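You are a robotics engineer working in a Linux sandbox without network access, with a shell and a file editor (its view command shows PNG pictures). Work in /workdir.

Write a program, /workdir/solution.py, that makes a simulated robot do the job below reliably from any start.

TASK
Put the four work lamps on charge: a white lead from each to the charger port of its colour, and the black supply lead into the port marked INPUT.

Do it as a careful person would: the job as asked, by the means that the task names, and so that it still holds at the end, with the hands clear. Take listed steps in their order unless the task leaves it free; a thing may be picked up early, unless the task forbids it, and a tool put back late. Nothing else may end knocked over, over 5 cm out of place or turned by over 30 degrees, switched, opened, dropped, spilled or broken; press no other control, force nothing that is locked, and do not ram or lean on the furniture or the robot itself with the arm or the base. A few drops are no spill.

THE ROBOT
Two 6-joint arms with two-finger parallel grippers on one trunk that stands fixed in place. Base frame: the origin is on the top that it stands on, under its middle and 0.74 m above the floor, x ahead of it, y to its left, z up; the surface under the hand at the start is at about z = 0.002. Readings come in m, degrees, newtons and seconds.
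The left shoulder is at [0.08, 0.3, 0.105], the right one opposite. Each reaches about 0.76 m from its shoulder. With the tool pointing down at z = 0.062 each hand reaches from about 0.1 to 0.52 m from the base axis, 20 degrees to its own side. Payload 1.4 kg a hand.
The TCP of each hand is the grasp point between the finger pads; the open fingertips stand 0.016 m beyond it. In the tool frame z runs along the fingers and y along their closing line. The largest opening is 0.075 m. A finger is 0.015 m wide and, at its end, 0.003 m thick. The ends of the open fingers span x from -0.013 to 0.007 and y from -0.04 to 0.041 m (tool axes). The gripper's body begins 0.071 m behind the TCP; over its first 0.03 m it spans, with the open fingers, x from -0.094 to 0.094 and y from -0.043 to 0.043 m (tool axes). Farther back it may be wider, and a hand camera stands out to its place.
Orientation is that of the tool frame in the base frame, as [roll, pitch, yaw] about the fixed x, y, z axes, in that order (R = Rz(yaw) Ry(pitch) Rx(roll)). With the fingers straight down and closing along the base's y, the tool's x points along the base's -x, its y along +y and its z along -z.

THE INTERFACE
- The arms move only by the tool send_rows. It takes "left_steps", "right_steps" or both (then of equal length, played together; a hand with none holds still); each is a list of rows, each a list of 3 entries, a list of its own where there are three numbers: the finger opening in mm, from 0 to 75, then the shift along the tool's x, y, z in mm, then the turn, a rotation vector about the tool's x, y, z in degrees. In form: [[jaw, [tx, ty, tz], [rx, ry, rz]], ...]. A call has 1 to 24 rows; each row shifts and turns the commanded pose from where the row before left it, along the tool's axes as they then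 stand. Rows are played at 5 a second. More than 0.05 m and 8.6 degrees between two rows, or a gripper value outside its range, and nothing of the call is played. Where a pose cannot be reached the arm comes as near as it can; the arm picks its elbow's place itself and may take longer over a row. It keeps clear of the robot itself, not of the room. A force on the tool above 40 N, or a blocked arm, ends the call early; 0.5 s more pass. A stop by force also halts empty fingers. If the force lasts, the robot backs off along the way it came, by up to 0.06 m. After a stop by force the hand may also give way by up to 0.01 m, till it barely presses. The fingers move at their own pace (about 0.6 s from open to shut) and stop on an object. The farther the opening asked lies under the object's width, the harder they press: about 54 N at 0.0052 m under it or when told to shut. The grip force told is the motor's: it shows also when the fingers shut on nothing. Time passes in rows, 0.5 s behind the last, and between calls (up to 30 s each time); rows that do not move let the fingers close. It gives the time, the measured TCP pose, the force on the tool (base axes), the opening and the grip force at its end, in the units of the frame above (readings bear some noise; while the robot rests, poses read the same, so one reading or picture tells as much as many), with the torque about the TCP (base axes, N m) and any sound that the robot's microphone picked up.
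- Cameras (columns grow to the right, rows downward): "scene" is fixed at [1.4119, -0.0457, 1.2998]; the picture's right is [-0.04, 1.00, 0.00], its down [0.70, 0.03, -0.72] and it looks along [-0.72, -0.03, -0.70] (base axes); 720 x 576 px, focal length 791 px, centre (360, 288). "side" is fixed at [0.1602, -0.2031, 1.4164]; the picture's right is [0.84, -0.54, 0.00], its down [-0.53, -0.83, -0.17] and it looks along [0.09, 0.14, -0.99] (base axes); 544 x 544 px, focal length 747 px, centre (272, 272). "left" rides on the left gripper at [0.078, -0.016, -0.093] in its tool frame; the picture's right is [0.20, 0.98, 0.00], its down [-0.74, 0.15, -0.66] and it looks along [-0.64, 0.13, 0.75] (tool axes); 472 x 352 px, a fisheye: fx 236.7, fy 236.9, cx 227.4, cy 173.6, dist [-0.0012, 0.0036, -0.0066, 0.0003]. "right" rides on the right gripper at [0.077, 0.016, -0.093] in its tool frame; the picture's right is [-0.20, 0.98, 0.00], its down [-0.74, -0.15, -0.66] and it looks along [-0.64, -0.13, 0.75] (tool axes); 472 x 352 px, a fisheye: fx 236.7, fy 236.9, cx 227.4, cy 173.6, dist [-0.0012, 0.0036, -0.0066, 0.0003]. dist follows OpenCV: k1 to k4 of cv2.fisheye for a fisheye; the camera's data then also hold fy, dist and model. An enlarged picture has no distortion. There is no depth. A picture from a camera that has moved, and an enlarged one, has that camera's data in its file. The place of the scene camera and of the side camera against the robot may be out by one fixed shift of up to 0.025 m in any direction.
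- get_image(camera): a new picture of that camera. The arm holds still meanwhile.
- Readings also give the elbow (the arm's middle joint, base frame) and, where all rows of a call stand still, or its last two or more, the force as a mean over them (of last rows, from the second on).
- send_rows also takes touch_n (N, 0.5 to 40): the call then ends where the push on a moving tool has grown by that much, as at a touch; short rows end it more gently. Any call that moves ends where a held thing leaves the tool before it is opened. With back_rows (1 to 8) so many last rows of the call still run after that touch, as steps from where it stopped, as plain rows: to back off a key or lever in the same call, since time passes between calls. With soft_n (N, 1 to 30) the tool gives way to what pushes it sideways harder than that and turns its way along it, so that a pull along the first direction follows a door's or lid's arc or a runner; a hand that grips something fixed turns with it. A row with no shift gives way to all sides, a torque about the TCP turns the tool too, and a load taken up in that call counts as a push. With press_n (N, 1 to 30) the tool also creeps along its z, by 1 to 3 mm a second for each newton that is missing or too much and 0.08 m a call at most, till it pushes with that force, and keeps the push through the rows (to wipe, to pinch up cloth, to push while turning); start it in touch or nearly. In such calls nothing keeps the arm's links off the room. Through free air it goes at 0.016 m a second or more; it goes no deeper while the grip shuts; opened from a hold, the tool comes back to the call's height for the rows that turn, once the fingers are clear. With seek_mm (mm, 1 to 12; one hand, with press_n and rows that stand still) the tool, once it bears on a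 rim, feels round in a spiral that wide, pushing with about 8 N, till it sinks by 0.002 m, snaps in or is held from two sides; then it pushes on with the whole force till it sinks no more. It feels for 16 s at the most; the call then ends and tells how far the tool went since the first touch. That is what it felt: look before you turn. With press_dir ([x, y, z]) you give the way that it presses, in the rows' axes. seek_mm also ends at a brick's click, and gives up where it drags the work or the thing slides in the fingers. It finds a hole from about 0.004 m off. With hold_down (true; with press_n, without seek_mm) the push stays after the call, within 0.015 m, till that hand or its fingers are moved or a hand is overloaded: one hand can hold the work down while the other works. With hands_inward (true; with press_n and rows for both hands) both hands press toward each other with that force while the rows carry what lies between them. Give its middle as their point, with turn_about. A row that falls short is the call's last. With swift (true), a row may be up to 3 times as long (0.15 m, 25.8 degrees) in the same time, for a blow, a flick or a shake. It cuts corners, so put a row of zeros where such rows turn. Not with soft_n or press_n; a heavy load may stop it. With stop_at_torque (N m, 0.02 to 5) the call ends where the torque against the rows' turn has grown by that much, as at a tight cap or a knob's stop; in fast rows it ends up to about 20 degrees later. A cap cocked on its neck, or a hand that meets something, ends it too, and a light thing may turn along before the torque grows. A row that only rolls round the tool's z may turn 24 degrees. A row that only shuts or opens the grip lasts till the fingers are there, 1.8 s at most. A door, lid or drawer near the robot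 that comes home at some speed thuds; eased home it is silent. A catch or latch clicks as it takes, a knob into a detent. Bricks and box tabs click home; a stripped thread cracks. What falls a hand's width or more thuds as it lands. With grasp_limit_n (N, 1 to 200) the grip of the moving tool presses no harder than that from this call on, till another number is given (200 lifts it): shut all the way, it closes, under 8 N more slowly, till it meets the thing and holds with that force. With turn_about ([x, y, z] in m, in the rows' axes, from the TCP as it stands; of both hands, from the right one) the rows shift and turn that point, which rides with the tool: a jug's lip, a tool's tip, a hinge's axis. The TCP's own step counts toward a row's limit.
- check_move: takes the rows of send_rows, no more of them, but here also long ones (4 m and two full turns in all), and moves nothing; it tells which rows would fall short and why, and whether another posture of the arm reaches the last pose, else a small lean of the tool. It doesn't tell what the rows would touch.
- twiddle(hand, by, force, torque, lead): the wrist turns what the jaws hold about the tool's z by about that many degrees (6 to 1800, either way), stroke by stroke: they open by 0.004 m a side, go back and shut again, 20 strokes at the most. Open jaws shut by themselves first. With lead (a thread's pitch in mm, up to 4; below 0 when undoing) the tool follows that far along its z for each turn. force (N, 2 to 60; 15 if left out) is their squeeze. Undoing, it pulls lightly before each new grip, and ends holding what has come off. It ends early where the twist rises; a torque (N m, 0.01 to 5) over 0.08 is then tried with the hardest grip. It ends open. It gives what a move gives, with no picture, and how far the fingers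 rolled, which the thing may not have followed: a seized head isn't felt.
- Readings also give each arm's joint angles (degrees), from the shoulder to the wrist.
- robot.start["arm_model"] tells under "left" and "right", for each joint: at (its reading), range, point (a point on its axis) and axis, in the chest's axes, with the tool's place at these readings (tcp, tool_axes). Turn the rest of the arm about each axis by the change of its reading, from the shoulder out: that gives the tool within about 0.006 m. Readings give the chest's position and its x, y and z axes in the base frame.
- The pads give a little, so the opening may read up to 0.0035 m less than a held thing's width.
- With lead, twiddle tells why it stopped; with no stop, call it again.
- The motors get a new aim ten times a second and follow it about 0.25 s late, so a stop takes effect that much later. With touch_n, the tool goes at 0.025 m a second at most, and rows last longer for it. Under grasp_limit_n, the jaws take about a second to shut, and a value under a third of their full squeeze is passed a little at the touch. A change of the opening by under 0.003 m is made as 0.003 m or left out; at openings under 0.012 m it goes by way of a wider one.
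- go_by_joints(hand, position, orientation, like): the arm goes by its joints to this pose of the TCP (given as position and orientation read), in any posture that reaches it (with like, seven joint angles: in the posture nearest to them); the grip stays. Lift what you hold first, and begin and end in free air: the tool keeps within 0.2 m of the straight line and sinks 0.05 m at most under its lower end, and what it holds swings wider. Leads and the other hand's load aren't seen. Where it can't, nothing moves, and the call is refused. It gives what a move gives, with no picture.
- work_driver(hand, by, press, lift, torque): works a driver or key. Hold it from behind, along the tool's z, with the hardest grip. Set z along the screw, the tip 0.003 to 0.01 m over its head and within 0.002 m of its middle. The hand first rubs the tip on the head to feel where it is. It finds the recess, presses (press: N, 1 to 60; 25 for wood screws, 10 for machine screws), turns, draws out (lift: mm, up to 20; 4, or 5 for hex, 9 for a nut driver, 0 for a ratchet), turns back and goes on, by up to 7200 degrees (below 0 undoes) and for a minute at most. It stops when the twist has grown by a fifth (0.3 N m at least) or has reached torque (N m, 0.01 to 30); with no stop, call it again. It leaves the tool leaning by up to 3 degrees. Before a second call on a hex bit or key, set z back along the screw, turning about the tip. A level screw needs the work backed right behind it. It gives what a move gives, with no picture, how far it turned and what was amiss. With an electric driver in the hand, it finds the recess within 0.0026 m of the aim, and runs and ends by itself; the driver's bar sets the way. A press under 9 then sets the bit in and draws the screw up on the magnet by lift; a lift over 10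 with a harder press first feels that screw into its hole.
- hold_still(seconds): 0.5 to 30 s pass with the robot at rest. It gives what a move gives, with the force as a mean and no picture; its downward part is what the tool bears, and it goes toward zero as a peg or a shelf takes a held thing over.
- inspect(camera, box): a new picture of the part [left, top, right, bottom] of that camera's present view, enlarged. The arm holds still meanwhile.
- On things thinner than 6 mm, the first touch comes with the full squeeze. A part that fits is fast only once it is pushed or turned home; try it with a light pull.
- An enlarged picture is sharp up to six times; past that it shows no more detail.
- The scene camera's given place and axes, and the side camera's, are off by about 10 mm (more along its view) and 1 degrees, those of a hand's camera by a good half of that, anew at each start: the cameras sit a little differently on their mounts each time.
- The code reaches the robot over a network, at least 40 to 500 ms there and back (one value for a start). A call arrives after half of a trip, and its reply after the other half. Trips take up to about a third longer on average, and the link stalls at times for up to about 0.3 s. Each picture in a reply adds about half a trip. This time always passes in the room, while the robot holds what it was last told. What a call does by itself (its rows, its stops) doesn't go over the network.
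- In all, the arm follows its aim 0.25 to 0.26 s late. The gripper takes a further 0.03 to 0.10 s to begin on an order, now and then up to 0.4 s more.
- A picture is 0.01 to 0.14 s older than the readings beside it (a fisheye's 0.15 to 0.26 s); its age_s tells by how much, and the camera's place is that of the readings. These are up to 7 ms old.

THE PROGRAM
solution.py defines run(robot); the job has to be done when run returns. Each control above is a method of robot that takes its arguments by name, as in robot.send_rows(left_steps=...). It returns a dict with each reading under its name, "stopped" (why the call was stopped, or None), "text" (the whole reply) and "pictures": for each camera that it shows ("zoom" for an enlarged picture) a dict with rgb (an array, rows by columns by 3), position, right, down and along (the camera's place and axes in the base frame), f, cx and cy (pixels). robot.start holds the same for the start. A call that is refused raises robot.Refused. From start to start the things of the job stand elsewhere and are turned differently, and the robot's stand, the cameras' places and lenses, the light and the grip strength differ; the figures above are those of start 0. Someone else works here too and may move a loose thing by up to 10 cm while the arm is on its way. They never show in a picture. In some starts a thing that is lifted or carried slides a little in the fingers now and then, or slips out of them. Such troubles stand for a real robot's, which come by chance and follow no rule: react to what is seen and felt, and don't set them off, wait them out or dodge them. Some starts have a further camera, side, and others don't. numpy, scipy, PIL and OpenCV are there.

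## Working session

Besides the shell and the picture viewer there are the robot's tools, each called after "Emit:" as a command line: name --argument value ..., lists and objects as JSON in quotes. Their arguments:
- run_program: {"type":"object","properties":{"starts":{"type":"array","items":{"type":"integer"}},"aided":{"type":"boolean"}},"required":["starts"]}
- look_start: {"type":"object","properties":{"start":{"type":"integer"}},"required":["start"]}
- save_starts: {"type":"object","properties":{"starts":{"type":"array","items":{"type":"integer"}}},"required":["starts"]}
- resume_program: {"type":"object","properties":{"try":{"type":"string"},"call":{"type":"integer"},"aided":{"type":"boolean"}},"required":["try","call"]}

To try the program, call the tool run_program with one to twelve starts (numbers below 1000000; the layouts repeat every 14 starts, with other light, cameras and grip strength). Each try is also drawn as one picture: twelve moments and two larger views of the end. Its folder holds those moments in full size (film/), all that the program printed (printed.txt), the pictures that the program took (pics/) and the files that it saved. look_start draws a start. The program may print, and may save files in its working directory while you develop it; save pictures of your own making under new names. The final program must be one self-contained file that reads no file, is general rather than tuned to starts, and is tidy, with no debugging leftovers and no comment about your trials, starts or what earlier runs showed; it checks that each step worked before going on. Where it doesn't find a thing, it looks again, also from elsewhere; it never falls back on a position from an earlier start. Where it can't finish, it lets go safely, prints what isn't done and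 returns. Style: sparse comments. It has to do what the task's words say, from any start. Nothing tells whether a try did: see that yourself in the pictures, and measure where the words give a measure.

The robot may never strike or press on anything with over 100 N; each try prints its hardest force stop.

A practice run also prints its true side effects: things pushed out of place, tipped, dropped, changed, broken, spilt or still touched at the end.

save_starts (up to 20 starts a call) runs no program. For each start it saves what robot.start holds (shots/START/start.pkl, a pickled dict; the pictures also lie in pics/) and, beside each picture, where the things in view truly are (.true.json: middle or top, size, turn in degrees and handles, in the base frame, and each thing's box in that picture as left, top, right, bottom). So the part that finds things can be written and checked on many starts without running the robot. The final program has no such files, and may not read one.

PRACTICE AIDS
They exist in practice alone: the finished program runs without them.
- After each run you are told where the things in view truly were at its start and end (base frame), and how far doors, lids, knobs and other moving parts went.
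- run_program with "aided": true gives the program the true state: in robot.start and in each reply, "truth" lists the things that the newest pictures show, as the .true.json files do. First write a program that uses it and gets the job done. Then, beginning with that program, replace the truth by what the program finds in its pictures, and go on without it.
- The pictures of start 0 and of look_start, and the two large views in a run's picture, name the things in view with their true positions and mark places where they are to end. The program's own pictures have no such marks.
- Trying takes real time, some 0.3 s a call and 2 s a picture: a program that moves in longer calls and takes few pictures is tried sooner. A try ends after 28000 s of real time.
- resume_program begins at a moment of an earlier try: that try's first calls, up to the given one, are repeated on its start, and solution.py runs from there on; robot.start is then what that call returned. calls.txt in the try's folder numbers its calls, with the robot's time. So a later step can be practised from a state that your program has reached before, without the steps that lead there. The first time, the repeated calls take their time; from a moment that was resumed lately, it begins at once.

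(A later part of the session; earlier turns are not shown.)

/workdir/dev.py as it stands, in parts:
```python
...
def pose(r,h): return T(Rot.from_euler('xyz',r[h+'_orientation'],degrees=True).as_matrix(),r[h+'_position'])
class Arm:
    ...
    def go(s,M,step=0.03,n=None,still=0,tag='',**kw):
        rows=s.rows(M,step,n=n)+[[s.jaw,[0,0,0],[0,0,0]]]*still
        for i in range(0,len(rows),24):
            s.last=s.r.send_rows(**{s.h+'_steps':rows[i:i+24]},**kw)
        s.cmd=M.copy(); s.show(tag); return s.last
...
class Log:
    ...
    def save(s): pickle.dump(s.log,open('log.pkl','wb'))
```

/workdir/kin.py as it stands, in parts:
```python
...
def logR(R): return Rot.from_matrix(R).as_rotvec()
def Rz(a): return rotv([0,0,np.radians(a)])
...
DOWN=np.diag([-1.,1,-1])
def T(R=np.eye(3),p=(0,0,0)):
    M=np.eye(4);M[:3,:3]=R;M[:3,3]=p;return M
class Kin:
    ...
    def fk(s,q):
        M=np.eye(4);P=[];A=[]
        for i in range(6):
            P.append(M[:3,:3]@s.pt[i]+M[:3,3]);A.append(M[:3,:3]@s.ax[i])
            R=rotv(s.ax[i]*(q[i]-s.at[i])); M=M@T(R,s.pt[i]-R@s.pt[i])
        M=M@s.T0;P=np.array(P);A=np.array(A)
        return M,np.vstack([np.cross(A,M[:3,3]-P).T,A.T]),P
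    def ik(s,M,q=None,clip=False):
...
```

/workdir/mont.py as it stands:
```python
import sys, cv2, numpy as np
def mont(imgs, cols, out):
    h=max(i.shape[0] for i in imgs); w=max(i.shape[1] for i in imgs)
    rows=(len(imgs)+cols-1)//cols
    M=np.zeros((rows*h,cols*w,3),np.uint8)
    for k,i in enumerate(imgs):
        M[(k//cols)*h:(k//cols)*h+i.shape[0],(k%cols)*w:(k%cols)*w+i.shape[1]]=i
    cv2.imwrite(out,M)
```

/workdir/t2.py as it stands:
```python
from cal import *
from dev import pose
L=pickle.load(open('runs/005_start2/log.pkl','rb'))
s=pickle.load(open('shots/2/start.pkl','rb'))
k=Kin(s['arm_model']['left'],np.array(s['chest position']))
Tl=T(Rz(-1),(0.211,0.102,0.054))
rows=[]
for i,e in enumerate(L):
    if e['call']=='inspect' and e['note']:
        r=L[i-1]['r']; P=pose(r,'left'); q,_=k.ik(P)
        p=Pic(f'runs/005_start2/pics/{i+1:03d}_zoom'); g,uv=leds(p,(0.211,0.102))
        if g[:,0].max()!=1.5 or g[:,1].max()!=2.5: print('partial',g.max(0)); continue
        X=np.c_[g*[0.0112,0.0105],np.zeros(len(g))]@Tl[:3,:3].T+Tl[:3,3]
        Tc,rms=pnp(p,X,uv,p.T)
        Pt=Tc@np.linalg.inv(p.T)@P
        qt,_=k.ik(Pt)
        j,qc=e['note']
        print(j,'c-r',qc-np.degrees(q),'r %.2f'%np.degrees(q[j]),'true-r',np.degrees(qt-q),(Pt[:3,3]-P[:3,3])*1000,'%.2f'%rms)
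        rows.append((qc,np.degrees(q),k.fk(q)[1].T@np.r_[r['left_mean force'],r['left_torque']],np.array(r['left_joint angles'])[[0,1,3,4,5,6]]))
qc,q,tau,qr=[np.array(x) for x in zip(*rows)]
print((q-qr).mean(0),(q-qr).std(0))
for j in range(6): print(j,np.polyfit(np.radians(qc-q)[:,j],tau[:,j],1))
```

```bash
cd /workdir; ls runs/005_start2/pics/*zoom.png | wc -l; ls runs/005_start2/pics/*zoom.png | tail -3; python3 - <<'E'
s=open('t2.py').read()
s=s.replace("rows=[]\n","rows=[]\nimport glob\nZ=sorted(glob.glob('runs/005_start2/pics/*zoom.png'));zi=-1\n").replace("    if e['call']=='inspect' and e['note']:","    zi+=e['call']=='inspect'\n    if e['call']=='inspect' and e['note']:").replace("f'runs/005_start2/pics/{i+1:03d}_zoom'","Z[zi][:-4]")
open('t2.py','w').write(s)
E
python3 t2.py
```

```text
79
runs/005_start2/pics/173_zoom.png
runs/005_start2/pics/175_zoom.png
runs/005_start2/pics/177_zoom.png
0 c-r [ 0.1   0.98  0.35 -0.59  0.32  0.5 ] r 38.66 true-r [-0.39 -0.53  0.93 -0.58  0.75  2.7 ] [ 1.35  2.48 -1.31] 0.07
0 c-r [ 0.17  0.99  0.3  -0.63  0.38  0.47] r 39.59 true-r [-0.51  0.12  0.34 -0.06  0.67  2.71] [ 1.93  2.56 -2.25] 0.40
0 c-r [ 0.24  0.95  0.28 -0.34  0.33  0.45] r 40.01 true-r [-0.45 -0.58  0.99 -0.62  0.85  2.72] [ 1.76  2.96 -1.32] 0.07
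0 c-r [ 0.19  1.    0.23 -0.34  0.33  0.39] r 40.56 true-r [-0.58  0.31  0.25  0.14  0.56  2.73] [ 1.63  2.88 -2.77] 0.57
0 c-r [-0.36  0.94  0.22 -0.36  0.39  0.44] r 40.11 true-r [-0.09 -0.54  0.98 -0.63  0.81  2.72] [ 0.31  1.35 -1.49] 0.07
0 c-r [-0.34  0.86  0.24 -0.36  0.31  0.36] r 39.10 true-r [-0.09 -0.54  0.91 -0.59  0.8   2.7 ] [ 0.37  1.25 -1.25] 0.07
0 c-r [-0.38  0.71  0.33 -0.44  0.29  0.32] r 38.14 true-r [-0.11 -0.58  0.95 -0.6   0.76  2.72] [ 0.31  1.32 -1.13] 0.08
0 c-r [-0.19  0.8   0.21 -0.35  0.37  0.41] r 37.44 true-r [-0.11 -0.57  0.95 -0.59  0.79  2.71] [ 0.29  1.43 -1.2 ] 0.08
0 c-r [-0.24  0.72  0.27 -0.39  0.29  0.36] r 36.99 true-r [-0.15 -0.54  0.88 -0.55  0.8   2.65] [ 0.54  1.54 -1.05] 0.08
0 c-r [-0.19  0.76  0.24 -0.4   0.29  0.31] r 35.95 true-r [-0.49 -0.95  1.3  -0.95  0.06  2.43] [ 0.39  1.54 -0.31] 0.62
0 c-r [-0.12  0.73  0.21 -0.34  0.29  0.28] r 34.88 true-r [-0.33  0.49  0.06  0.28  0.49  2.51] [ 0.54  1.83 -2.88] 0.67
0 c-r [ 0.27  0.79  0.13 -0.32  0.29  0.27] r 36.49 true-r [-0.45 -0.58  0.92 -0.58  0.84  2.67] [ 1.69  2.94 -1.05] 0.08
0 c-r [ 0.27  0.73  0.16 -0.29  0.29  0.37] r 37.49 true-r [-0.44 -0.57  0.95 -0.57  0.81  2.69] [ 1.48  2.93 -1.19] 0.08
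1 c-r [ 0.27  0.76  0.24 -0.4   0.3   0.37] r 21.47 true-r [-0.43 -0.48  0.86 -0.55  0.83  2.72] [ 1.71  2.74 -1.35] 0.09
1 c-r [ 0.26  0.75  0.25 -0.4   0.31  0.37] r 22.47 true-r [-0.58  0.33  0.23  0.14  0.54  2.66] [ 1.42  2.99 -2.74] 0.76
1 c-r [ 0.22  0.87  0.32 -0.45  0.34  0.34] r 22.85 true-r [-0.58 -0.81  1.19 -0.92  0.63  2.61] [ 1.97  2.88 -0.9 ] 0.29
1 c-r [ 0.21  0.96  0.08 -0.22  0.28  0.34] r 23.26 true-r [-0.67 -0.99  1.35 -1.11  0.37  2.53] [ 2.    2.62 -0.5 ] 0.79
1 c-r [ 0.21 -0.03  0.1  -0.24  0.28  0.34] r 23.26 true-r [-0.63 -0.91  1.32 -1.09  0.4   2.56] [ 1.9   2.52 -0.81] 0.75
1 c-r [ 0.25 -0.96  0.07 -0.22  0.36  0.37] r 23.19 true-r [-0.6  -0.86  1.29 -1.05  0.48  2.57] [ 1.86  2.63 -1.  ] 0.72
1 c-r [ 0.21 -1.54  0.1  -0.24  0.28  0.32] r 22.77 true-r [-0.49 -0.73  1.19 -0.98  0.58  2.63] [ 1.7   2.3  -1.32] 0.39
1 c-r [ 0.22 -1.05  0.15 -0.21  0.35  0.32] r 21.78 true-r [-0.48  0.2   0.37  0.02  0.73  2.73] [ 1.32  3.02 -2.76] 0.48
1 c-r [ 0.23 -1.04  0.1  -0.17  0.34  0.33] r 21.27 true-r [-0.43 -0.34  0.83 -0.44  0.81  2.71] [ 1.31  2.98 -1.88] 0.13
1 c-r [ 0.22 -1.31  0.13 -0.22  0.29  0.32] r 20.54 true-r [-0.38 -0.47  0.95 -0.6   0.82  2.72] [ 1.36  2.66 -1.73] 0.08
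1 c-r [ 0.23 -1.3   0.13 -0.17  0.36  0.34] r 19.52 true-r [-0.41 -0.46  0.91 -0.55  0.83  2.69] [ 1.45  2.82 -1.65] 0.08
1 c-r [ 0.21  0.57  0.2  -0.25  0.34  0.32] r 19.65 true-r [-0.42 -0.56  0.93 -0.56  0.81  2.69] [ 1.48  2.81 -1.2 ] 0.08
1 c-r [ 0.18  0.85  0.18 -0.29  0.31  0.28] r 20.37 true-r [-0.44 -0.57  0.96 -0.61  0.81  2.68] [ 1.6   2.84 -1.24] 0.08
2 c-r [ 0.2   0.79  0.37 -0.27  0.34  0.39] r 98.26 true-r [-0.42 -0.52  0.87 -0.57  0.81  2.71] [ 1.68  2.61 -1.21] 0.08
2 c-r [ 0.12  0.8   0.74 -0.22  0.27  0.32] r 98.89 true-r [-0.46 -0.55  0.91 -0.67  0.78  2.71] [ 1.97  2.51 -1.2 ] 0.08
2 c-r [ 0.2   0.75  0.59 -0.24  0.31  0.41] r 99.54 true-r [-0.42 -0.46  0.81 -0.6   0.84  2.73] [ 2.    2.37 -1.35] 0.08
2 c-r [ 0.21  0.78  0.59 -0.18  0.26  0.32] r 100.04 true-r [-0.35 -0.54  0.91 -0.66  0.84  2.75] [ 1.58  2.22 -1.35] 0.08
2 c-r [ 0.17  0.52 -0.33 -0.3   0.36  0.4 ] r 99.96 true-r [-0.43 -0.6   0.89 -0.73  0.86  2.69] [ 2.24  2.36 -1.01] 0.08
2 c-r [ 0.17  0.47 -0.59 -0.28  0.31  0.38] r 99.22 true-r [-0.4  -0.58  1.03 -0.7   0.85  2.72] [ 1.43  2.74 -1.57] 0.08
2 c-r [ 0.1   0.46 -1.05 -0.23  0.25  0.3 ] r 98.68 true-r [-0.49 -0.29  0.74 -0.35  0.72  2.68] [ 1.36  2.97 -1.75] 0.21
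2 c-r [ 0.2   0.53 -0.97 -0.18  0.34  0.4 ] r 98.10 true-r [-0.39 -0.54  0.93 -0.58  0.82  2.7 ] [ 1.39  2.68 -1.32] 0.09
2 c-r [ 0.28  0.46 -1.07 -0.23  0.38  0.37] r 97.70 true-r [-0.32 -0.55  0.97 -0.59  0.86  2.71] [ 1.11  2.51 -1.39] 0.08
2 c-r [ 0.19  0.45 -1.06 -0.14  0.31  0.3 ] r 96.69 true-r [-0.4  -0.72  1.05 -0.7   0.66  2.67] [ 1.27  2.33 -0.72] 0.20
2 c-r [ 0.17  0.43 -1.12 -0.15  0.36  0.28] r 95.75 true-r [-0.4  -0.6   1.   -0.57  0.84  2.69] [ 1.3   2.98 -1.19] 0.08
2 c-r [ 0.12  0.48  0.46 -0.12  0.24  0.33] r 96.17 true-r [-0.29  0.22  0.24  0.16  1.08  2.92] [ 1.43  2.81 -2.49] 0.70
2 c-r [ 0.16  0.46  0.32 -0.18  0.29  0.36] r 97.31 true-r [-0.44 -0.42  0.8  -0.44  0.8   2.7 ] [ 1.57  2.86 -1.33] 0.11
3 c-r [0.17 0.48 0.32 0.44 0.32 0.37] r 62.20 true-r [-0.43 -0.5   0.89 -0.73  0.77  2.7 ] [ 2.1   2.2  -1.42] 0.08
3 c-r [0.16 0.41 0.4  0.43 0.34 0.38] r 63.72 true-r [-0.38 -0.52  0.91 -0.81  0.82  2.75] [ 2.14  1.9  -1.57] 0.07
3 c-r [0.12 0.44 0.35 0.51 0.24 0.35] r 64.39 true-r [-0.41 -0.49  0.88 -0.87  0.83  2.76] [ 2.58  1.78 -1.67] 0.07
3 c-r [0.08 0.48 0.26 0.44 0.27 0.34] r 65.20 true-r [-0.45 -0.51  0.93 -0.9   0.82  2.69] [ 2.58  2.04 -1.84] 0.07
3 c-r [ 0.13  0.42  0.28 -0.73  0.31  0.38] r 64.88 true-r [-0.44 -0.51  0.97 -0.72  0.81  2.74] [ 1.75  2.54 -1.82] 0.07
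3 c-r [ 0.13  0.44  0.29 -0.48  0.33  0.34] r 63.13 true-r [-0.41 -0.55  0.93 -0.52  0.87  2.7 ] [ 1.34  2.99 -1.3 ] 0.07
3 c-r [ 0.16  0.36  0.41 -0.89  0.34  0.36] r 62.03 true-r [-0.37 -0.51  0.92 -0.59  0.84  2.71] [ 1.43  2.54 -1.41] 0.08
3 c-r [ 0.11  0.37  0.32 -0.7   0.31  0.31] r 61.10 true-r [-0.52  0.16  0.4   0.05  0.64  2.66] [ 1.2   3.16 -2.61] 0.49
3 c-r [ 0.11  0.42  0.33 -0.72  0.34  0.32] r 60.37 true-r [-0.81 -1.86  2.12 -1.83 -0.09  2.33] [1.65 2.54 1.21] 1.02
3 c-r [ 0.06  0.46  0.23 -0.53  0.34  0.19] r 58.67 true-r [-0.97  1.57 -0.75  1.37 -0.24  2.51] [ 0.74  3.84 -5.03] 1.03
partial [1.  2.5]
3 c-r [0.04 0.43 0.24 0.57 0.29 0.26] r 59.07 true-r [-0.53 -0.16  0.59 -0.19  0.55  2.68] [ 1.37  2.85 -1.68] 0.27
3 c-r [0.04 0.39 0.32 0.39 0.29 0.24] r 60.76 true-r [-0.5  -0.65  1.03 -0.71  0.61  2.69] [ 1.63  2.6  -1.03] 0.60
4 c-r [0.09 0.38 0.32 0.33 0.71 0.3 ] r 90.79 true-r [-0.39 -0.32  0.71 -0.34  0.75  2.81] [ 1.25  2.47 -1.44] 0.43
4 c-r [0.07 0.37 0.32 0.28 0.49 0.16] r 92.51 true-r [-0.4  -0.61  0.94 -0.6   0.71  2.76] [ 1.38  2.41 -0.84] 0.09
4 c-r [0.04 0.4  0.27 0.31 0.6  0.12] r 93.15 true-r [-0.6  -0.04  0.56 -0.27  0.25  2.67] [ 1.31  2.24 -2.14] 0.29
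4 c-r [0.05 0.35 0.32 0.24 0.77 0.11] r 93.73 true-r [-1.07  1.01 -0.2   0.51 -0.78  2.43] [ 0.9   2.29 -4.25] 1.07
4 c-r [ 0.06  0.39  0.23  0.34 -0.51  0.13] r 93.51 true-r [-1.08  0.92 -0.18  0.5  -0.47  2.4 ] [ 1.51  3.04 -3.92] 1.00
4 c-r [ 0.02  0.36  0.29  0.28 -0.73  0.11] r 92.23 true-r [-0.82 -0.59  1.07 -0.77  0.05  2.52] [ 1.73  2.84 -1.32] 0.79
4 c-r [-0.01  0.41  0.23  0.32 -0.73  0.09] r 90.73 true-r [-0.43 -0.34  0.76 -0.46  0.92  2.78] [ 1.95  2.89 -1.65] 0.38
4 c-r [ 0.05  0.32  0.34  0.08 -0.44  0.15] r 89.69 true-r [-0.34 -0.53  0.89 -0.61  0.99  2.74] [ 1.82  2.63 -1.27] 0.08
4 c-r [ 0.09  0.38  0.26  0.13 -0.33  0.18] r 88.83 true-r [-0.53  0.6   0.02  0.33  0.66  2.67] [ 1.57  2.95 -3.42] 0.73
4 c-r [ 0.05  0.37  0.24  0.13 -0.55  0.21] r 87.55 true-r [-0.49 -0.12  0.66 -0.36  0.83  2.67] [ 1.94  3.05 -2.41] 0.26
4 c-r [ 0.05  0.31  0.33  0.05 -0.49  0.17] r 85.99 true-r [-0.41 -0.57  0.97 -0.66  1.05  2.64] [ 2.1   3.14 -1.46] 0.07
4 c-r [0.09 0.34 0.33 0.05 0.59 0.17] r 87.91 true-r [-0.46 -0.05  0.58 -0.22  0.62  2.64] [ 1.26  2.56 -2.28] 0.30
4 c-r [0.04 0.39 0.16 0.23 0.53 0.14] r 89.47 true-r [-0.38 -0.55  0.95 -0.67  0.76  2.72] [ 1.52  2.31 -1.3 ] 0.08
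5 c-r [0.09 0.27 0.31 0.07 0.5  0.78] r 38.46 true-r [-0.33 -0.65  1.06 -0.71  0.76  2.67] [ 1.12  2.33 -1.23] 0.08
5 c-r [0.06 0.29 0.36 0.02 0.48 0.75] r 39.99 true-r [-0.36 -0.5   0.97 -0.59  0.76  2.65] [ 1.17  2.58 -1.6 ] 0.19
5 c-r [0.05 0.32 0.27 0.09 0.47 0.6 ] r 40.90 true-r [-0.39 -0.36  0.78 -0.34  0.79  2.65] [ 1.18  2.86 -1.58] 0.32
5 c-r [ 0.06  0.23  0.4  -0.02  0.53  0.66] r 41.59 true-r [-0.37 -0.23  0.71 -0.26  0.79  2.65] [ 1.09  2.86 -1.97] 0.48
5 c-r [ 0.07  0.3   0.29  0.    0.53 -0.64] r 41.39 true-r [-0.36 -0.3   0.79 -0.38  0.77  2.93] [ 1.17  2.44 -1.91] 0.40
5 c-r [ 0.14  0.26  0.34 -0.    0.55 -0.56] r 39.81 true-r [-0.32 -0.58  1.   -0.55  0.79  2.78] [ 0.86  2.49 -1.3 ] 0.10
5 c-r [ 0.1   0.3   0.3  -0.02  0.56 -0.81] r 38.55 true-r [-0.33 -0.58  0.94 -0.66  0.77  2.79] [ 1.43  2.01 -1.12] 0.08
5 c-r [ 0.04  0.33  0.28  0.04  0.51 -0.71] r 37.71 true-r [-0.55  0.61 -0.03  0.4   0.51  2.68] [ 1.38  2.71 -3.17] 0.76
5 c-r [ 0.07  0.24  0.36 -0.04  0.58 -0.64] r 36.88 true-r [-0.48  0.05  0.5  -0.16  0.63  2.76] [ 1.38  2.59 -2.5 ] 0.41
5 c-r [ 0.1   0.32  0.27  0.04  0.54 -0.7 ] r 35.45 true-r [-0.29 -0.5   0.92 -0.66  0.83  2.84] [ 1.26  1.93 -1.47] 0.09
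5 c-r [ 0.15  0.3   0.27  0.04  0.55 -0.55] r 33.80 true-r [-0.34 -0.65  1.03 -0.81  0.68  2.76] [ 1.29  1.77 -1.11] 0.20
5 c-r [0.09 0.28 0.32 0.02 0.54 0.89] r 35.36 true-r [-0.26 -0.48  0.88 -0.62  0.84  2.64] [ 1.21  2.   -1.46] 0.09
5 c-r [0.05 0.3  0.26 0.01 0.58 0.74] r 37.00 true-r [-0.37  0.02  0.46 -0.16  0.69  2.59] [ 1.25  2.23 -2.2 ] 0.33
[-0.   -0.04  0.02  0.01 -0.01 -0.01] [0.03 0.05 0.06 0.05 0.04 0.04]
0 [-42.93   0.02]
1 [-9.55 -0.03]
2 [-75.1    0.45]
3 [-12.99   0.26]
4 [-7.    0.05]
5 [-5.42 -0.03]
```

```bash
cd /workdir; cat >> dev.py <<'E'
class JArm(Arm):
    def __init__(s,robot,h):
        super().__init__(robot,h); s.k=Kin(robot.start['arm_model'][h],np.array(robot.start['chest position']))
        s.up=np.radians([.25,.85,.5,.5,.55,.7]); s.dn=np.radians([.25,1.15,1.0,.6,.55,.7])
    @property
    def P(s): return pose(s.last,s.h)
    @property
    def q(s): return s.k.ik(s.P,np.radians(s.last[s.h+'_joint angles'])[[0,1,3,4,5,6]])[0]
    def play(s,qs,**kw):
        rows=[]
        for q in qs:
            M=s.k.fk(q)[0]; rows+=s.rows(M,0.045); s.cmd=M
        for i in range(0,len(rows),24):
            s.last=s.r.send_rows(**{s.h+'_steps':rows[i:i+24]},**kw)
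    def err(s,M):
        P=s.P; return (P[:3,3]-M[:3,3])*1000,np.degrees(logR(P[:3,:3]@M[:3,:3].T))
    def settle(s,M,n=4,tol=0.4,verbose=True):
        qt=s.k.ik(M,s.q)[0]
        for it in range(n):
            e=qt-s.q; mv=np.abs(e)>np.radians([.04,.04,.04,.08,.08,.2])
            mid=(s.up-s.dn)/2
            off=np.where(mv,np.where(e>0,s.up,-s.dn),mid)
            s.play([qt+off]*3+[qt+mid])
            r=qt-s.q
            g=np.clip(r,-0.005,0.005)*0.6
            s.up+=np.where(mv&(e>0),g,0); s.dn-=np.where(mv&(e<0),g,0)
            ep,ea=s.err(M)
            if verbose: print('  it',it,'e0',np.degrees(e),'e1',np.degrees(r),'cart',ep,ea)
            if np.abs(ep).max()<tol and np.abs(ea).max()<0.5: break
        if verbose: print('  up',np.degrees(s.up),'dn',np.degrees(s.dn))
    def dither(s,M,amp=1.3,n=8):
        qt=s.k.ik(M,s.q)[0]; mid=(s.up-s.dn)/2; d=(s.up+s.dn)/2
        qs=[]
        for i in range(n): qs+=[qt+mid+d*amp*(1-i/n*0.6)*(-1)**i]*2
        s.play(qs+[qt+mid]); print('  dither',np.degrees(qt-s.q),*s.err(M))
E
cat > solution.py <<'E'
import sys; sys.path.insert(0,'/workdir')
from dev import *
def run(robot):
    robot=Log(robot)
    a=JArm(robot,'left')
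    rng=np.random.default_rng(0)
    a.jaw=30
    a.go(T(DOWN,(0.30,0.08,0.1)),tag='go')
    for base in [(0.30,0.08,0.045),(0.3,0.2,0.045)]:
        for i in range(6):
            M=T(DOWN,np.array(base)+rng.normal(size=3)*0.0015); print('target',i); a.settle(M)
        for amp in (1.2,1.6,2,1.2,1.6,2):
            M=T(DOWN,np.array(base)+rng.normal(size=3)*0.0015); a.dither(M,amp)
    for p,yaw in [((0.348,0.094),2),((0.351,0.04),2)]:
        R=Rz(yaw)@DOWN
        a.jaw=34
        a.go(T(R,(p[0]+0.002,p[1],0.06))); a.settle(T(R,(p[0]+0.002,p[1],0.045)),n=2)
        robot.inspect(camera='left',box=[130,20,330,200])
        a.settle(T(R,(p[0]+0.002,p[1],0.017)),n=2)
        robot.inspect(camera='left',box=[170,60,280,170])
        a.jaw=0; a.go(a.cmd,still=4,tag='shut')
        robot.inspect(camera='left',box=[185,90,265,170])
        a.go(T(R,(p[0],p[1],0.06)),still=2)
        robot.inspect(camera='left',box=[185,90,265,170])
        robot.get_image(camera='left')
        a.settle(T(R,(p[0]+0.002,p[1],0.018)),n=2)
        a.jaw=34; a.go(a.cmd,still=3)
        a.go(T(R,(p[0],p[1],0.06)),still=2)
    robot.save()
E
```

```text
(no output)
```

Emit:
run_program --starts '[2]'

```text
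start 2: the program ran to its end; ended at 140 s after 84 calls; force stops 0; side effects: none; picture: runs/006_start2/film.png
truly, at the start (base frame, m): white lead middle [0.391, -0.332, 0.004]; white flat plug middle [0.283, -0.324, 0.007], turned 100.0 degrees; white round plug middle [0.292, -0.377, 0.007], turned 100.0 degrees; white lead middle [0.434, -0.149, 0.004]; white flat plug middle [0.326, -0.164, 0.007], turned 112.0 degrees; white round plug middle [0.346, -0.214, 0.007], turned 112.0 degrees; white lead middle [0.455, 0.071, 0.004]; white flat plug middle [0.351, 0.04, 0.007], turned 92.0 degrees; white round plug middle [0.348, 0.094, 0.007], turned 92.0 degrees; white lead middle [0.382, 0.21, 0.004]; white flat plug middle [0.273, 0.203, 0.007], turned 79.0 degrees; white round plug middle [0.283, 0.256, 0.007], turned 79.0 degrees; black supply lead middle [0.348, -0.025, 0.004]; black round plug middle [0.295, -0.095, 0.007], turned 96.0 degrees; lantern deck middle [0.382, 0.468, 0.028], turned 82.0 degrees; led board middle [0.211, 0.382, 0.043], turned 90.0 degrees
truly, at the end (base frame, m): white lead middle [0.391, -0.332, 0.004]; white flat plug middle [0.283, -0.324, 0.007], turned 100.0 degrees; white round plug middle [0.292, -0.377, 0.007], turned 100.0 degrees; white lead middle [0.434, -0.149, 0.004]; white flat plug middle [0.326, -0.164, 0.007], turned 112.0 degrees; white round plug middle [0.346, -0.214, 0.007], turned 112.0 degrees; white lead middle [0.457, 0.074, 0.004]; white flat plug middle [0.352, 0.041, 0.007], turned 96.0 degrees; white round plug middle [0.351, 0.094, 0.007], turned 96.0 degrees; white lead middle [0.382, 0.21, 0.004]; white flat plug middle [0.273, 0.203, 0.007], turned 79.0 degrees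; white round plug middle [0.283, 0.256, 0.007], turned 79.0 degrees; black supply lead middle [0.348, -0.025, 0.004]; black round plug middle [0.295, -0.095, 0.007], turned 96.0 degrees; green work lamp middle [0.211, 0.102, 0.028], turned 89.0 degrees; yellow work lamp middle [0.207, -0.249, 0.028], turned 87.0 degrees
 0.57  1.02 -0.31] F [-0.5, 0.9, -3.0] q [31.6, 27.8, 0.0, 87.0, 66.3, 90.0, 33.3] 0.0084 
  it 0 e0 [-0.07  1.94  4.51 -7.61  0.05  0.24] e1 [-0.04 -0.07  0.2  -1.33  0.19 -0.13] cart [-4.3  1.6  1.3] [0.46 1.12 0.1 ]
  it 1 e0 [-0.04 -0.07  0.2  -1.33  0.19 -0.13] e1 [ 0.02 -0.    0.13 -0.74  0.17 -0.18] cart [-2.2  0.8  1. ] [0.18 0.61 0.2 ]
  up [0.34 1.15 0.99 0.68 0.81 0.69] dn [0.48 1.34 1.07 1.56 0.5  0.56]
           t=123.2 cmd [352.15  93.51  18.57] err [-2.55 -4.91  1.13] [-1.23  0.85  0.16] F [0.4, -0.8, -0.1] q [31.5, 29.8, 0.0, 91.2, 58.5, 88.6, 33.8] 0.0336 
           t=124.5 cmd [348.  94.  60.] err [-3.  -0.6 -9.1] [0.16 1.21 0.1 ] F [-0.6, 1.3, -1.7] q [31.7, 28.2, 0.0, 86.4, 66.6, 89.5, 33.8] 0.0336 
           t=125.6 cmd [353.  40.  60.] err [-1.7 -0.8  3.5] [-0.88 -0.62 -1.1 ] F [-7.0, 5.9, -2.4] q [37.6, 34.2, 0.0, 73.9, 70.8, 89.6, 38.5] 0.0336 
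  it 0 e0 [-0.18  1.64  1.7  -2.3   0.33  0.92] e1 [-0.05 -0.3   0.01  0.31 -0.28 -0.05] cart [ 1.1 -0.3 -2.2] [ 0.21 -0.19  0.  ]
  it 1 e0 [-0.05 -0.3   0.01  0.31 -0.28 -0.05] e1 [ 0.15 -0.34  0.08 -0.17 -0.04 -0.05] cart [ 0.2  1.2 -1.8] [0.29 0.31 0.2 ]
  up [0.34 0.97 1.   0.58 0.64 0.66] dn [0.43 1.51 1.07 1.39 0.52 0.56]
  it 0 e0 [ 0.15  0.89  4.54 -5.86 -0.04 -0.05] e1 [ 0.03  0.43 -0.19 -0.88  0.01 -0.07] cart [-3.1  2.5  2.6] [0.38 0.51 0.1 ]
  it 1 e0 [ 0.03  0.43 -0.19 -0.88  0.01 -0.07] e1 [ 0.11  0.4  -0.11 -0.92  0.01 -0.09] cart [-2.6  2.8  2.7] [0.38 0.51 0.2 ]
  up [0.36 1.32 0.89 0.58 0.64 0.66] dn [0.43 1.51 1.13 1.73 0.52 0.56]
shut       t=132.9 cmd [355.47  38.58  18.22] err [-4.77  4.02  1.48] [0.8  1.05 0.01] F [-3.2, 2.9, 0.0] q [37.4, 36.7, 0.0, 80.1, 63.8, 90.1, 39.5] 0.0151 
           t=134.3 cmd [351.  40.  60.] err [ -2.6   2.9 -13.2] [ 1.15  1.44 -0.11] F [-0.5, 1.4, -3.1] q [37.6, 36.4, 0.0, 74.6, 70.9, 90.0, 39.5] 0.0151 
  it 0 e0 [-0.09  0.62  5.37 -7.83 -0.04  0.02] e1 [ 0.01  0.12  0.1  -0.79 -0.05 -0.09] cart [-1.9  1.7  1.6] [0.39 0.41 0.1 ]
  it 1 e0 [ 0.01  0.12  0.1  -0.79 -0.05 -0.09] e1 [ 0.    0.11  0.12 -0.79 -0.05 -0.1 ] cart [-1.9  1.6  1.6] [0.39 0.41 0.1 ]
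  up [0.36 1.45 1.02 0.58 0.64 0.66] dn [0.42 1.51 1.13 2.07 0.52 0.56]
           t=138.9 cmd [355.89  38.22  18.34] err [-2.99  0.28  1.66] [0.04 0.77 0.12] F [-2.4, 2.1, -0.9] q [37.5, 37.0, 0.0, 79.5, 63.3, 89.6, 39.6] 0.0342 
           t=140.3 cmd [351.  40.  60.] err [ -2.2   1.2 -10.6] [ 0.65  1.52 -0.01] F [-0.4, 1.0, -2.8] q [37.6, 36.4, 0.0, 73.9, 71.3, 89.6, 39.6] 0.0342
```

```bash
cd /workdir; head -105 runs/006_start2/printed.txt | cut -c1-170; python3 -c "
from mont import *
import glob
Z=sorted(glob.glob('runs/006_start2/pics/*zoom.png'))
mont([cv2.imread(n) for n in Z],4,'v/a.png')
"
```

```text
go         t=2.2 cmd [300.  80. 100.] err [-6.3  2.5  1.5] [ 0.01  1.   -1.6 ] F [-2.3, 2.6, -0.9] q [37.9, 18.8, 0.0, 88.1, 73.9, 89.4, 36.3] 0.0305 
target 0
  it 0 e0 [ -0.18   2.47   9.24 -12.52   0.59   1.43] e1 [ 0.07  0.12 -0.13 -0.36  0.16  0.27] cart [-1.69  1.4   0.44] [ 0.1  0.4 -0.2]
  it 1 e0 [ 0.07  0.12 -0.13 -0.36  0.16  0.27] e1 [-0.05  0.12  0.2   0.04 -0.03 -0.15] cart [ 0.91 -1.1   1.34] [-0.2 -0.3  0.1]
  it 2 e0 [-0.05  0.12  0.2   0.04 -0.03 -0.15] e1 [-0.06  0.13  0.16  0.07 -0.03 -0.16] cart [ 0.81 -1.1   1.24] [-0.2 -0.3  0.1]
  it 3 e0 [-0.06  0.13  0.16  0.07 -0.03 -0.16] e1 [ 0.02  0.04 -0.08  0.03  0.   -0.18] cart [-0.09  0.1  -0.06] [0.  0.  0.2]
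  up [0.22 1.1  0.47 0.5  0.63 0.77] dn [0.23 1.15 0.88 0.75 0.55 0.7 ]
target 1
  it 0 e0 [ 0.1   0.14 -0.11 -0.03 -0.   -0.1 ] e1 [ 0.15  0.03 -0.1  -0.01  0.06 -0.05] cart [ 0.04  0.8  -0.14] [-0.   0.1  0.2]
  it 1 e0 [ 0.15  0.03 -0.1  -0.01  0.06 -0.05] e1 [ 0.12  0.09 -0.02  0.07  0.02 -0.08] cart [0.64 0.2  0.36] [-0.1 -0.1  0.2]
  it 2 e0 [ 0.12  0.09 -0.02  0.07  0.02 -0.08] e1 [ 0.01 -0.39 -0.03  0.07  0.03 -0.09] cart [-0.26  0.1  -2.24] [0.2 0.3 0.1]
  it 3 e0 [ 0.01 -0.39 -0.03  0.07  0.03 -0.09] e1 [-0.02 -0.37 -0.    0.09 -0.03 -0.12] cart [-0.06 -0.1  -2.04] [0.2 0.2 0.1]
  up [0.39 0.95 0.47 0.5  0.63 0.77] dn [0.23 1.32 0.95 0.75 0.55 0.7 ]
target 2
  it 0 e0 [-0.48 -0.26  0.22 -0.24 -0.03 -0.58] e1 [-0.14 -0.28  0.3  -0.24  0.04  0.06] cart [-0.36 -0.82 -0.24] [ 0.1  0.2 -0.2]
  it 1 e0 [-0.14 -0.28  0.3  -0.24  0.04  0.06] e1 [ 0.   -0.16  0.19 -0.17 -0.02  0.  ] cart [ 0.14 -0.02 -0.04] [ 0.1  0.1 -0. ]
  up [0.39 0.95 0.76 0.5  0.63 0.77] dn [0.31 1.59 0.95 1.   0.55 0.66]
target 3
  it 0 e0 [ 0.68 -0.56  0.49 -0.07 -0.02  0.68] e1 [ 0.05  0.17  0.3  -0.11 -0.03 -0.05] cart [ 1.3  -0.57  2.04] [-0.2 -0.3  0.1]
  it 1 e0 [ 0.05  0.17  0.3  -0.11 -0.03 -0.05] e1 [ 0.11  0.07 -0.03  0.24  0.03  0.01] cart [ 1.1  -0.17  0.14] [-0.2 -0.2  0.1]
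  it 2 e0 [ 0.11  0.07 -0.03  0.24  0.03  0.01] e1 [ 0.08  0.09 -0.06  0.25  0.03 -0.02] cart [ 0.9  -0.27  0.14] [-0.2 -0.2  0.1]
  it 3 e0 [ 0.08  0.09 -0.06  0.25  0.03 -0.02] e1 [-0.04 -0.23  0.1  -0.09  0.04  0.06] cart [-0.3  -0.17 -0.76] [ 0.1  0.2 -0.1]
  up [0.51 0.91 0.91 0.59 0.63 0.74] dn [0.31 1.49 0.89 0.85 0.55 0.66]
target 4
  it 0 e0 [ 0.04 -0.46  0.87 -0.64  0.04  0.14] e1 [ 0.12  0.03 -0.05  0.08  0.08  0.12] cart [ 0.39  0.33 -0.03] [-0.1 -0.   0. ]
  up [0.58 0.91 0.88 0.59 0.63 0.74] dn [0.31 1.47 0.89 0.8  0.55 0.66]
target 5
  it 0 e0 [-0.06  0.41 -0.9   0.55  0.08 -0.06] e1 [-0.07  0.25 -0.24  0.13  0.02 -0.07] cart [-0.7  -0.08  0.37] [-0.1 -0.1 -0. ]
  it 1 e0 [-0.07  0.25 -0.24  0.13  0.02 -0.07] e1 [-0.08  0.11  0.05 -0.02  0.02 -0.08] cart [-0.1  -0.58  0.77] [-0.1 -0.1 -0. ]
  it 2 e0 [-0.08  0.11  0.05 -0.02  0.02 -0.08] e1 [-0.05 -0.36 -0.07  0.07  0.03 -0.15] cart [-0.6  -0.08 -2.23] [0.2 0.3 0.1]
  it 3 e0 [-0.05 -0.36 -0.07  0.07  0.03 -0.15] e1 [ 0.06 -0.    0.04  0.1   0.02 -0.14] cart [ 0.7  -0.28  0.07] [-0.1 -0.1  0.2]
  up [0.58 0.95 0.84 0.66 0.63 0.74] dn [0.4  1.47 0.99 0.8  0.55 0.66]
  dither [-0.15 -0.11  0.01 -0.04 -0.02 -0.05] [-0.72 -0.46 -0.51] [ 0.1  0.1 -0.1]
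  dither [-0.11  0.46 -0.56  0.24  0.02 -0.11] [-1.65  0.3   0.27] [-0.1 -0.1 -0. ]
  dither [-0.01  0.19 -0.23  0.11  0.08 -0.11] [-0.66  0.06  0.12] [-0.1 -0.   0.1]
  dither [0.07 0.26 0.07 0.1  0.05 0.07] [ 0.98 -0.41  1.57] [-0.3 -0.3 -0. ]
  dither [ 0.17 -0.05  0.12  0.05  0.16  0.17] [1.01 0.01 0.24] [-0.2  0.  -0. ]
  dither [-0.14  0.16  0.23 -0.25  0.02 -0.14] [-0.31 -0.92  1.87] [-0.1 -0.1 -0. ]
target 0
  it 0 e0 [-18.3  -12.26  16.03  -3.63   0.02 -18.3 ] e1 [ 0.39  0.44  0.13 -0.24 -0.23 -0.11] cart [1.08 2.09 2.42] [ 0.1 -0.4  0.5]
  it 1 e0 [ 0.39  0.44  0.13 -0.24 -0.23 -0.11] e1 [-0.05 -0.35 -0.08  0.2  -0.03 -0.05] cart [-0.02 -0.21 -1.88] [ 0.1  0.2 -0. ]
  it 2 e0 [-0.05 -0.35 -0.08  0.2  -0.03 -0.05] e1 [ 0.06  0.1  -0.05  0.17  0.03 -0.03] cart [ 0.58 -0.01  0.12] [-0.1 -0.2  0.1]
  it 3 e0 [ 0.06  0.1  -0.05  0.17  0.03 -0.03] e1 [ 0.01 -0.03  0.07 -0.04 -0.   -0.09] cart [ 0.18 -0.11  0.12] [-0.  -0.   0.1]
  up [0.55 0.76 0.87 0.74 0.63 0.74] dn [0.18 1.24 0.98 0.82 0.57 0.73]
target 1
  it 0 e0 [ 0.11  0.65 -0.99  0.35 -0.    0.01] e1 [ 0.11 -0.1   0.28 -0.27  0.03  0.01] cart [0.46 0.29 0.73] [-0.   0.1  0.1]
  it 1 e0 [ 0.11 -0.1   0.28 -0.27  0.03  0.01] e1 [-0.05 -0.08  0.17 -0.09  0.   -0.05] cart [ 0.36 -0.41  0.33] [-0. -0.  0.]
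  it 2 e0 [-0.05 -0.08  0.17 -0.09  0.   -0.05] e1 [ 0.03 -0.12  0.05  0.07 -0.    0.03] cart [ 0.46 -0.01 -0.37] [-0. -0.  0.]
  it 3 e0 [ 0.03 -0.12  0.05  0.07 -0.    0.03] e1 [ 0.04  0.06 -0.11  0.05 -0.    0.04] cart [-0.24  0.29 -0.17] [-0. -0.  0.]
  up [0.59 0.7  0.94 0.58 0.63 0.74] dn [0.17 1.32 0.81 0.84 0.57 0.73]
target 2
  it 0 e0 [-0.5  -0.07  0.49 -0.42  0.   -0.5 ] e1 [-0.18  0.49 -0.51  0.21 -0.07  0.02] cart [-1.62 -0.07  0.1 ] [-0.  -0.2 -0.2]
  it 1 e0 [-0.18  0.49 -0.51  0.21 -0.07  0.02] e1 [-0.03  0.27 -0.51  0.24 -0.    0.07] cart [-1.52  0.43 -0.8 ] [ 0.  -0.  -0.1]
  it 2 e0 [-0.03  0.27 -0.51  0.24 -0.    0.07] e1 [-0.02 -0.12  0.15 -0.16 -0.06 -0.02] cart [0.08 0.03 0.1 ] [ 0.1  0.1 -0. ]
  up [0.59 0.79 0.77 0.63 0.63 0.74] dn [0.29 1.15 0.89 0.71 0.57 0.72]
target 3
  it 0 e0 [-0.05 -0.86  0.41  0.32 -0.06 -0.05] e1 [-0.11  0.06  0.03  0.1  -0.07 -0.01] cart [ 0.47 -0.49  0.26] [-0.  -0.2 -0.1]
  it 1 e0 [-0.11  0.06  0.03  0.1  -0.07 -0.01] e1 [-0.09  0.09 -0.    0.01 -0.03  0.01] cart [-0.03 -0.29  0.36] [-0.  -0.1 -0.1]
  up [0.59 0.84 0.79 0.7  0.63 0.74] dn [0.41 1.11 0.89 0.71 0.57 0.72]
target 4
  it 0 e0 [-0.24  0.9  -0.38 -0.43 -0.03 -0.14] e1 [-0.02 -0.08 -0.15  0.13  0.03 -0.12] cart [-0.4  -0.17 -0.94] [-0.   0.1  0.1]
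  it 1 e0 [-0.02 -0.08 -0.15  0.13  0.03 -0.12] e1 [-0.04 -0.08 -0.03 -0.02 -0.06 -0.24] cart [-0.3  -0.07 -0.44] [0.1 0.1 0.2]
  it 2 e0 [-0.04 -0.08 -0.03 -0.02 -0.06 -0.24] e1 [-0.08  0.16 -0.06 -0.   -0.03  0.12] cart [-0.3  -0.07  0.46] [-0.  -0.1 -0.2]
  it 3 e0 [-0.08  0.16 -0.06 -0.   -0.03  0.12] e1 [-0.05 -0.02  0.17  0.04 -0.06  0.15] cart [ 1.   -0.27  0.46] [-0.  -0.2 -0.2]
  up [0.59 0.79 0.79 0.68 0.63 0.74] dn [0.45 1.06 0.9  0.63 0.57 0.64]
target 5
  it 0 e0 [ 0.59 -0.8   0.98  0.01 -0.06  0.79] e1 [-0.02 -0.2   0.23 -0.07 -0.09  0.28] cart [0.81 0.11 0.02] [ 0.1 -0.  -0.3]
  it 1 e0 [-0.02 -0.2   0.23 -0.07 -0.09  0.28] e1 [ 0.06 -0.17  0.16 -0.08  0.03 -0.04] cart [ 0.41  0.01 -0.08] [-0.   0.1  0.1]
  it 2 e0 [ 0.06 -0.17  0.16 -0.08  0.03 -0.04] e1 [-0.03 -0.1   0.13 -0.12  0.03  0.07] cart [ 0.01 -0.19  0.12] [ 0.   0.1 -0.1]
  up [0.56 0.79 1.1  0.68 0.63 0.89] dn [0.45 1.34 0.9  0.7  0.55 0.64]
  dither [-0.13 -0.2   0.07 -0.15  0.1  -0.03] [-0.77 -0.69 -0.44] [ 0.   0.3 -0.1]
  dither [-0.08  0.06  0.07 -0.23  0.03 -0.08] [-0.64 -0.32  0.69] [-0.   0.1  0. ]
  dither [-0.02  0.3   0.39 -0.34  0.09 -0.12] [ 0.85 -0.75  2.89] [-0.2 -0.3  0.1]
  dither [-0.02 -0.06  0.05 -0.22 -0.03 -0.12] [-0.66  0.11  0.09] [0.1 0.2 0.1]
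  dither [-0.02 -0.16 -0.24  0.21  0.06  0.08] [-0.68  0.02 -1.65] [ 0.   0.2 -0.1]
  dither [ 0.11 -0.1   0.33 -0.32  0.03  0.11] [0.51 0.32 0.97] [-0.   0.1  0. ]
           t=109.5 cmd [350.  94.  60.] err [ 3.3 -0.7  2.9] [-0.97 -1.22 -1.31] F [-4.2, 2.8, -1.3] q [31.3, 26.8, 0.0, 85.3, 66.3, 89.8, 32.0] 0.0344 
  it 0 e0 [ 0.13  1.37  2.28 -2.1   0.21  1.44] e1 [-0.19  0.05 -0.22 -0.38 -0.11 -0.19] cart [-2.8  0.6 -0.3] [ 0.39  0.41 -0.  ]
  it 1 e0 [-0.19  0.05 -0.22 -0.38 -0.11 -0.19] e1 [ 0.07  0.04  0.    0.01  0.08 -0.23] cart [ 0.2 -0.1  0.3] [-0.1 -0.   0.3]
  up [0.44 0.84 0.96 0.68 0.57 0.77] dn [0.41 1.34 0.89 0.87 0.5  0.64]
  it 0 e0 [ 0.07  1.65  4.14 -5.73  0.08 -0.23] e1 [-0.17  0.73 -0.79 -1.19  0.1   0.13] cart [-7.8  3.3  2.3] [ 0.56  1.12 -0.31]
  it 1 e0 [-0.17  0.73 -0.79 -1.19  0.1   0.13] e1 [-0.07  0.42 -0.36 -1.17  0.13  0.03] cart [-5.8  2.6  2. ] [ 0.47  1.02 -0.1 ]
  up [0.34 1.19 0.79 0.68 0.71 0.77] dn [0.46 1.34 1.07 1.21 0.5  0.56]
shut       t=117.0 cmd [351.33  93.6   17.99] err [-6.73  2.5   1.01] [ 0.62  1.18 -0.45] F [-2.1, 0.2, -0.6] q [31.7, 29.4, 0.0, 92.0, 59.5, 90.0, 33.4] 0.0084 
           t=118.5 cmd [348.  94.  60.] err [-3.2  2.7 -9.4] [ 0.57  1.02 -0.31] F [-0.5, 0.9, -3.0] q [31.6, 27.8, 0.0, 87.0, 66.3, 90.0, 33.3] 0.0084 
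  it 0 e0 [-0.07  1.94  4.51 -7.61  0.05  0.24] e1 [-0.04 -0.07  0.2  -1.33  0.19 -0.13] cart [-4.3  1.6  1.3] [0.46 1.12 0.1 ]
  it 1 e0 [-0.04 -0.07  0.2  -1.33  0.19 -0.13] e1 [ 0.02 -0.    0.13 -0.74  0.17 -0.18] cart [-2.2  0.8  1. ] [0.18 0.61 0.2 ]
  up [0.34 1.15 0.99 0.68 0.81 0.69] dn [0.48 1.34 1.07 1.56 0.5  0.56]
           t=123.2 cmd [352.15  93.51  18.57] err [-2.55 -4.91  1.13] [-1.23  0.85  0.16] F [0.4, -0.8, -0.1] q [31.5, 29.8, 0.0, 91.2, 58.5, 88.6, 33.8] 0.0336 
           t=124.5 cmd [348.  94.  60.] err [-3.  -0.6 -9.1] [0.16 1.21 0.1 ] F [-0.6, 1.3, -1.7] q [31.7, 28.2, 0.0, 86.4, 66.6, 89.5, 33.8] 0.0336 
           t=125.6 cmd [353.  40.  60.] err [-1.7 -0.8  3.5] [-0.88 -0.62 -1.1 ] F [-7.0, 5.9, -2.4] q [37.6, 34.2, 0.0, 73.9, 70.8, 89.6, 38.5] 0.0336 
  it 0 e0 [-0.18  1.64  1.7  -2.3   0.33  0.92] e1 [-0.05 -0.3   0.01  0.31 -0.28 -0.05] cart [ 1.1 -0.3 -2.2] [ 0.21 -0.19  0.  ]
  it 1 e0 [-0.05 -0.3   0.01  0.31 -0.28 -0.05] e1 [ 0.15 -0.34  0.08 -0.17 -0.04 -0.05] cart [ 0.2  1.2 -1.8] [0.29 0.31 0.2 ]
  up [0.34 0.97 1.   0.58 0.64 0.66] dn [0.43 1.51 1.07 1.39 0.52 0.56]
  it 0 e0 [ 0.15  0.89  4.54 -5.86 -0.04 -0.05] e1 [ 0.03  0.43 -0.19 -0.88  0.01 -0.07] cart [-3.1  2.5  2.6] [0.38 0.51 0.1 ]
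  it 1 e0 [ 0.03  0.43 -0.19 -0.88  0.01 -0.07] e1 [ 0.11  0.4  -0.11 -0.92  0.01 -0.09] cart [-2.6  2.8  2.7] [0.38 0.51 0.2 ]
  up [0.36 1.32 0.89 0.58 0.64 0.66] dn [0.43 1.51 1.13 1.73 0.52 0.56]
shut       t=132.9 cmd [355.47  38.58  18.22] err [-4.77  4.02  1.48] [0.8  1.05 0.01] F [-3.2, 2.9, 0.0] q [37.4, 36.7, 0.0, 80.1, 63.8, 90.1, 39.5] 0.0151 
           t=134.3 cmd [351.  40.  60.] err [ -2.6   2.9 -13.2] [ 1.15  1.44 -0.11] F [-0.5, 1.4, -3.1] q [37.6, 36.4, 0.0, 74.6, 70.9, 90.0, 39.5] 0.0151 
  it 0 e0 [-0.09  0.62  5.37 -7.83 -0.04  0.02] e1 [ 0.01  0.12  0.1  -0.79 -0.05 -0.09] cart [-1.9  1.7  1.6] [0.39 0.41 0.1 ]
  it 1 e0 [ 0.01  0.12  0.1  -0.79 -0.05 -0.09] e1 [ 0.    0.11  0.12 -0.79 -0.05 -0.1 ] cart [-1.9  1.6  1.6] [0.39 0.41 0.1 ]
  up [0.36 1.45 1.02 0.58 0.64 0.66] dn [0.42 1.51 1.13 2.07 0.52 0.56]
           t=138.9 cmd [355.89  38.22  18.34] err [-2.99  0.28  1.66] [0.04 0.77 0.12] F [-2.4, 2.1, -0.9] q [37.5, 37.0, 0.0, 79.5, 63.3, 89.6, 39.6] 0.0342 
           t=140.3 cmd [351.  40.  60.] err [ -2.2   1.2 -10.6] [ 0.65  1.52 -0.01] F [-0.4, 1.0, -2.8] q [37.6, 36.4, 0.0, 73.9, 71.3, 89.6, 39.6] 0.0342 
```

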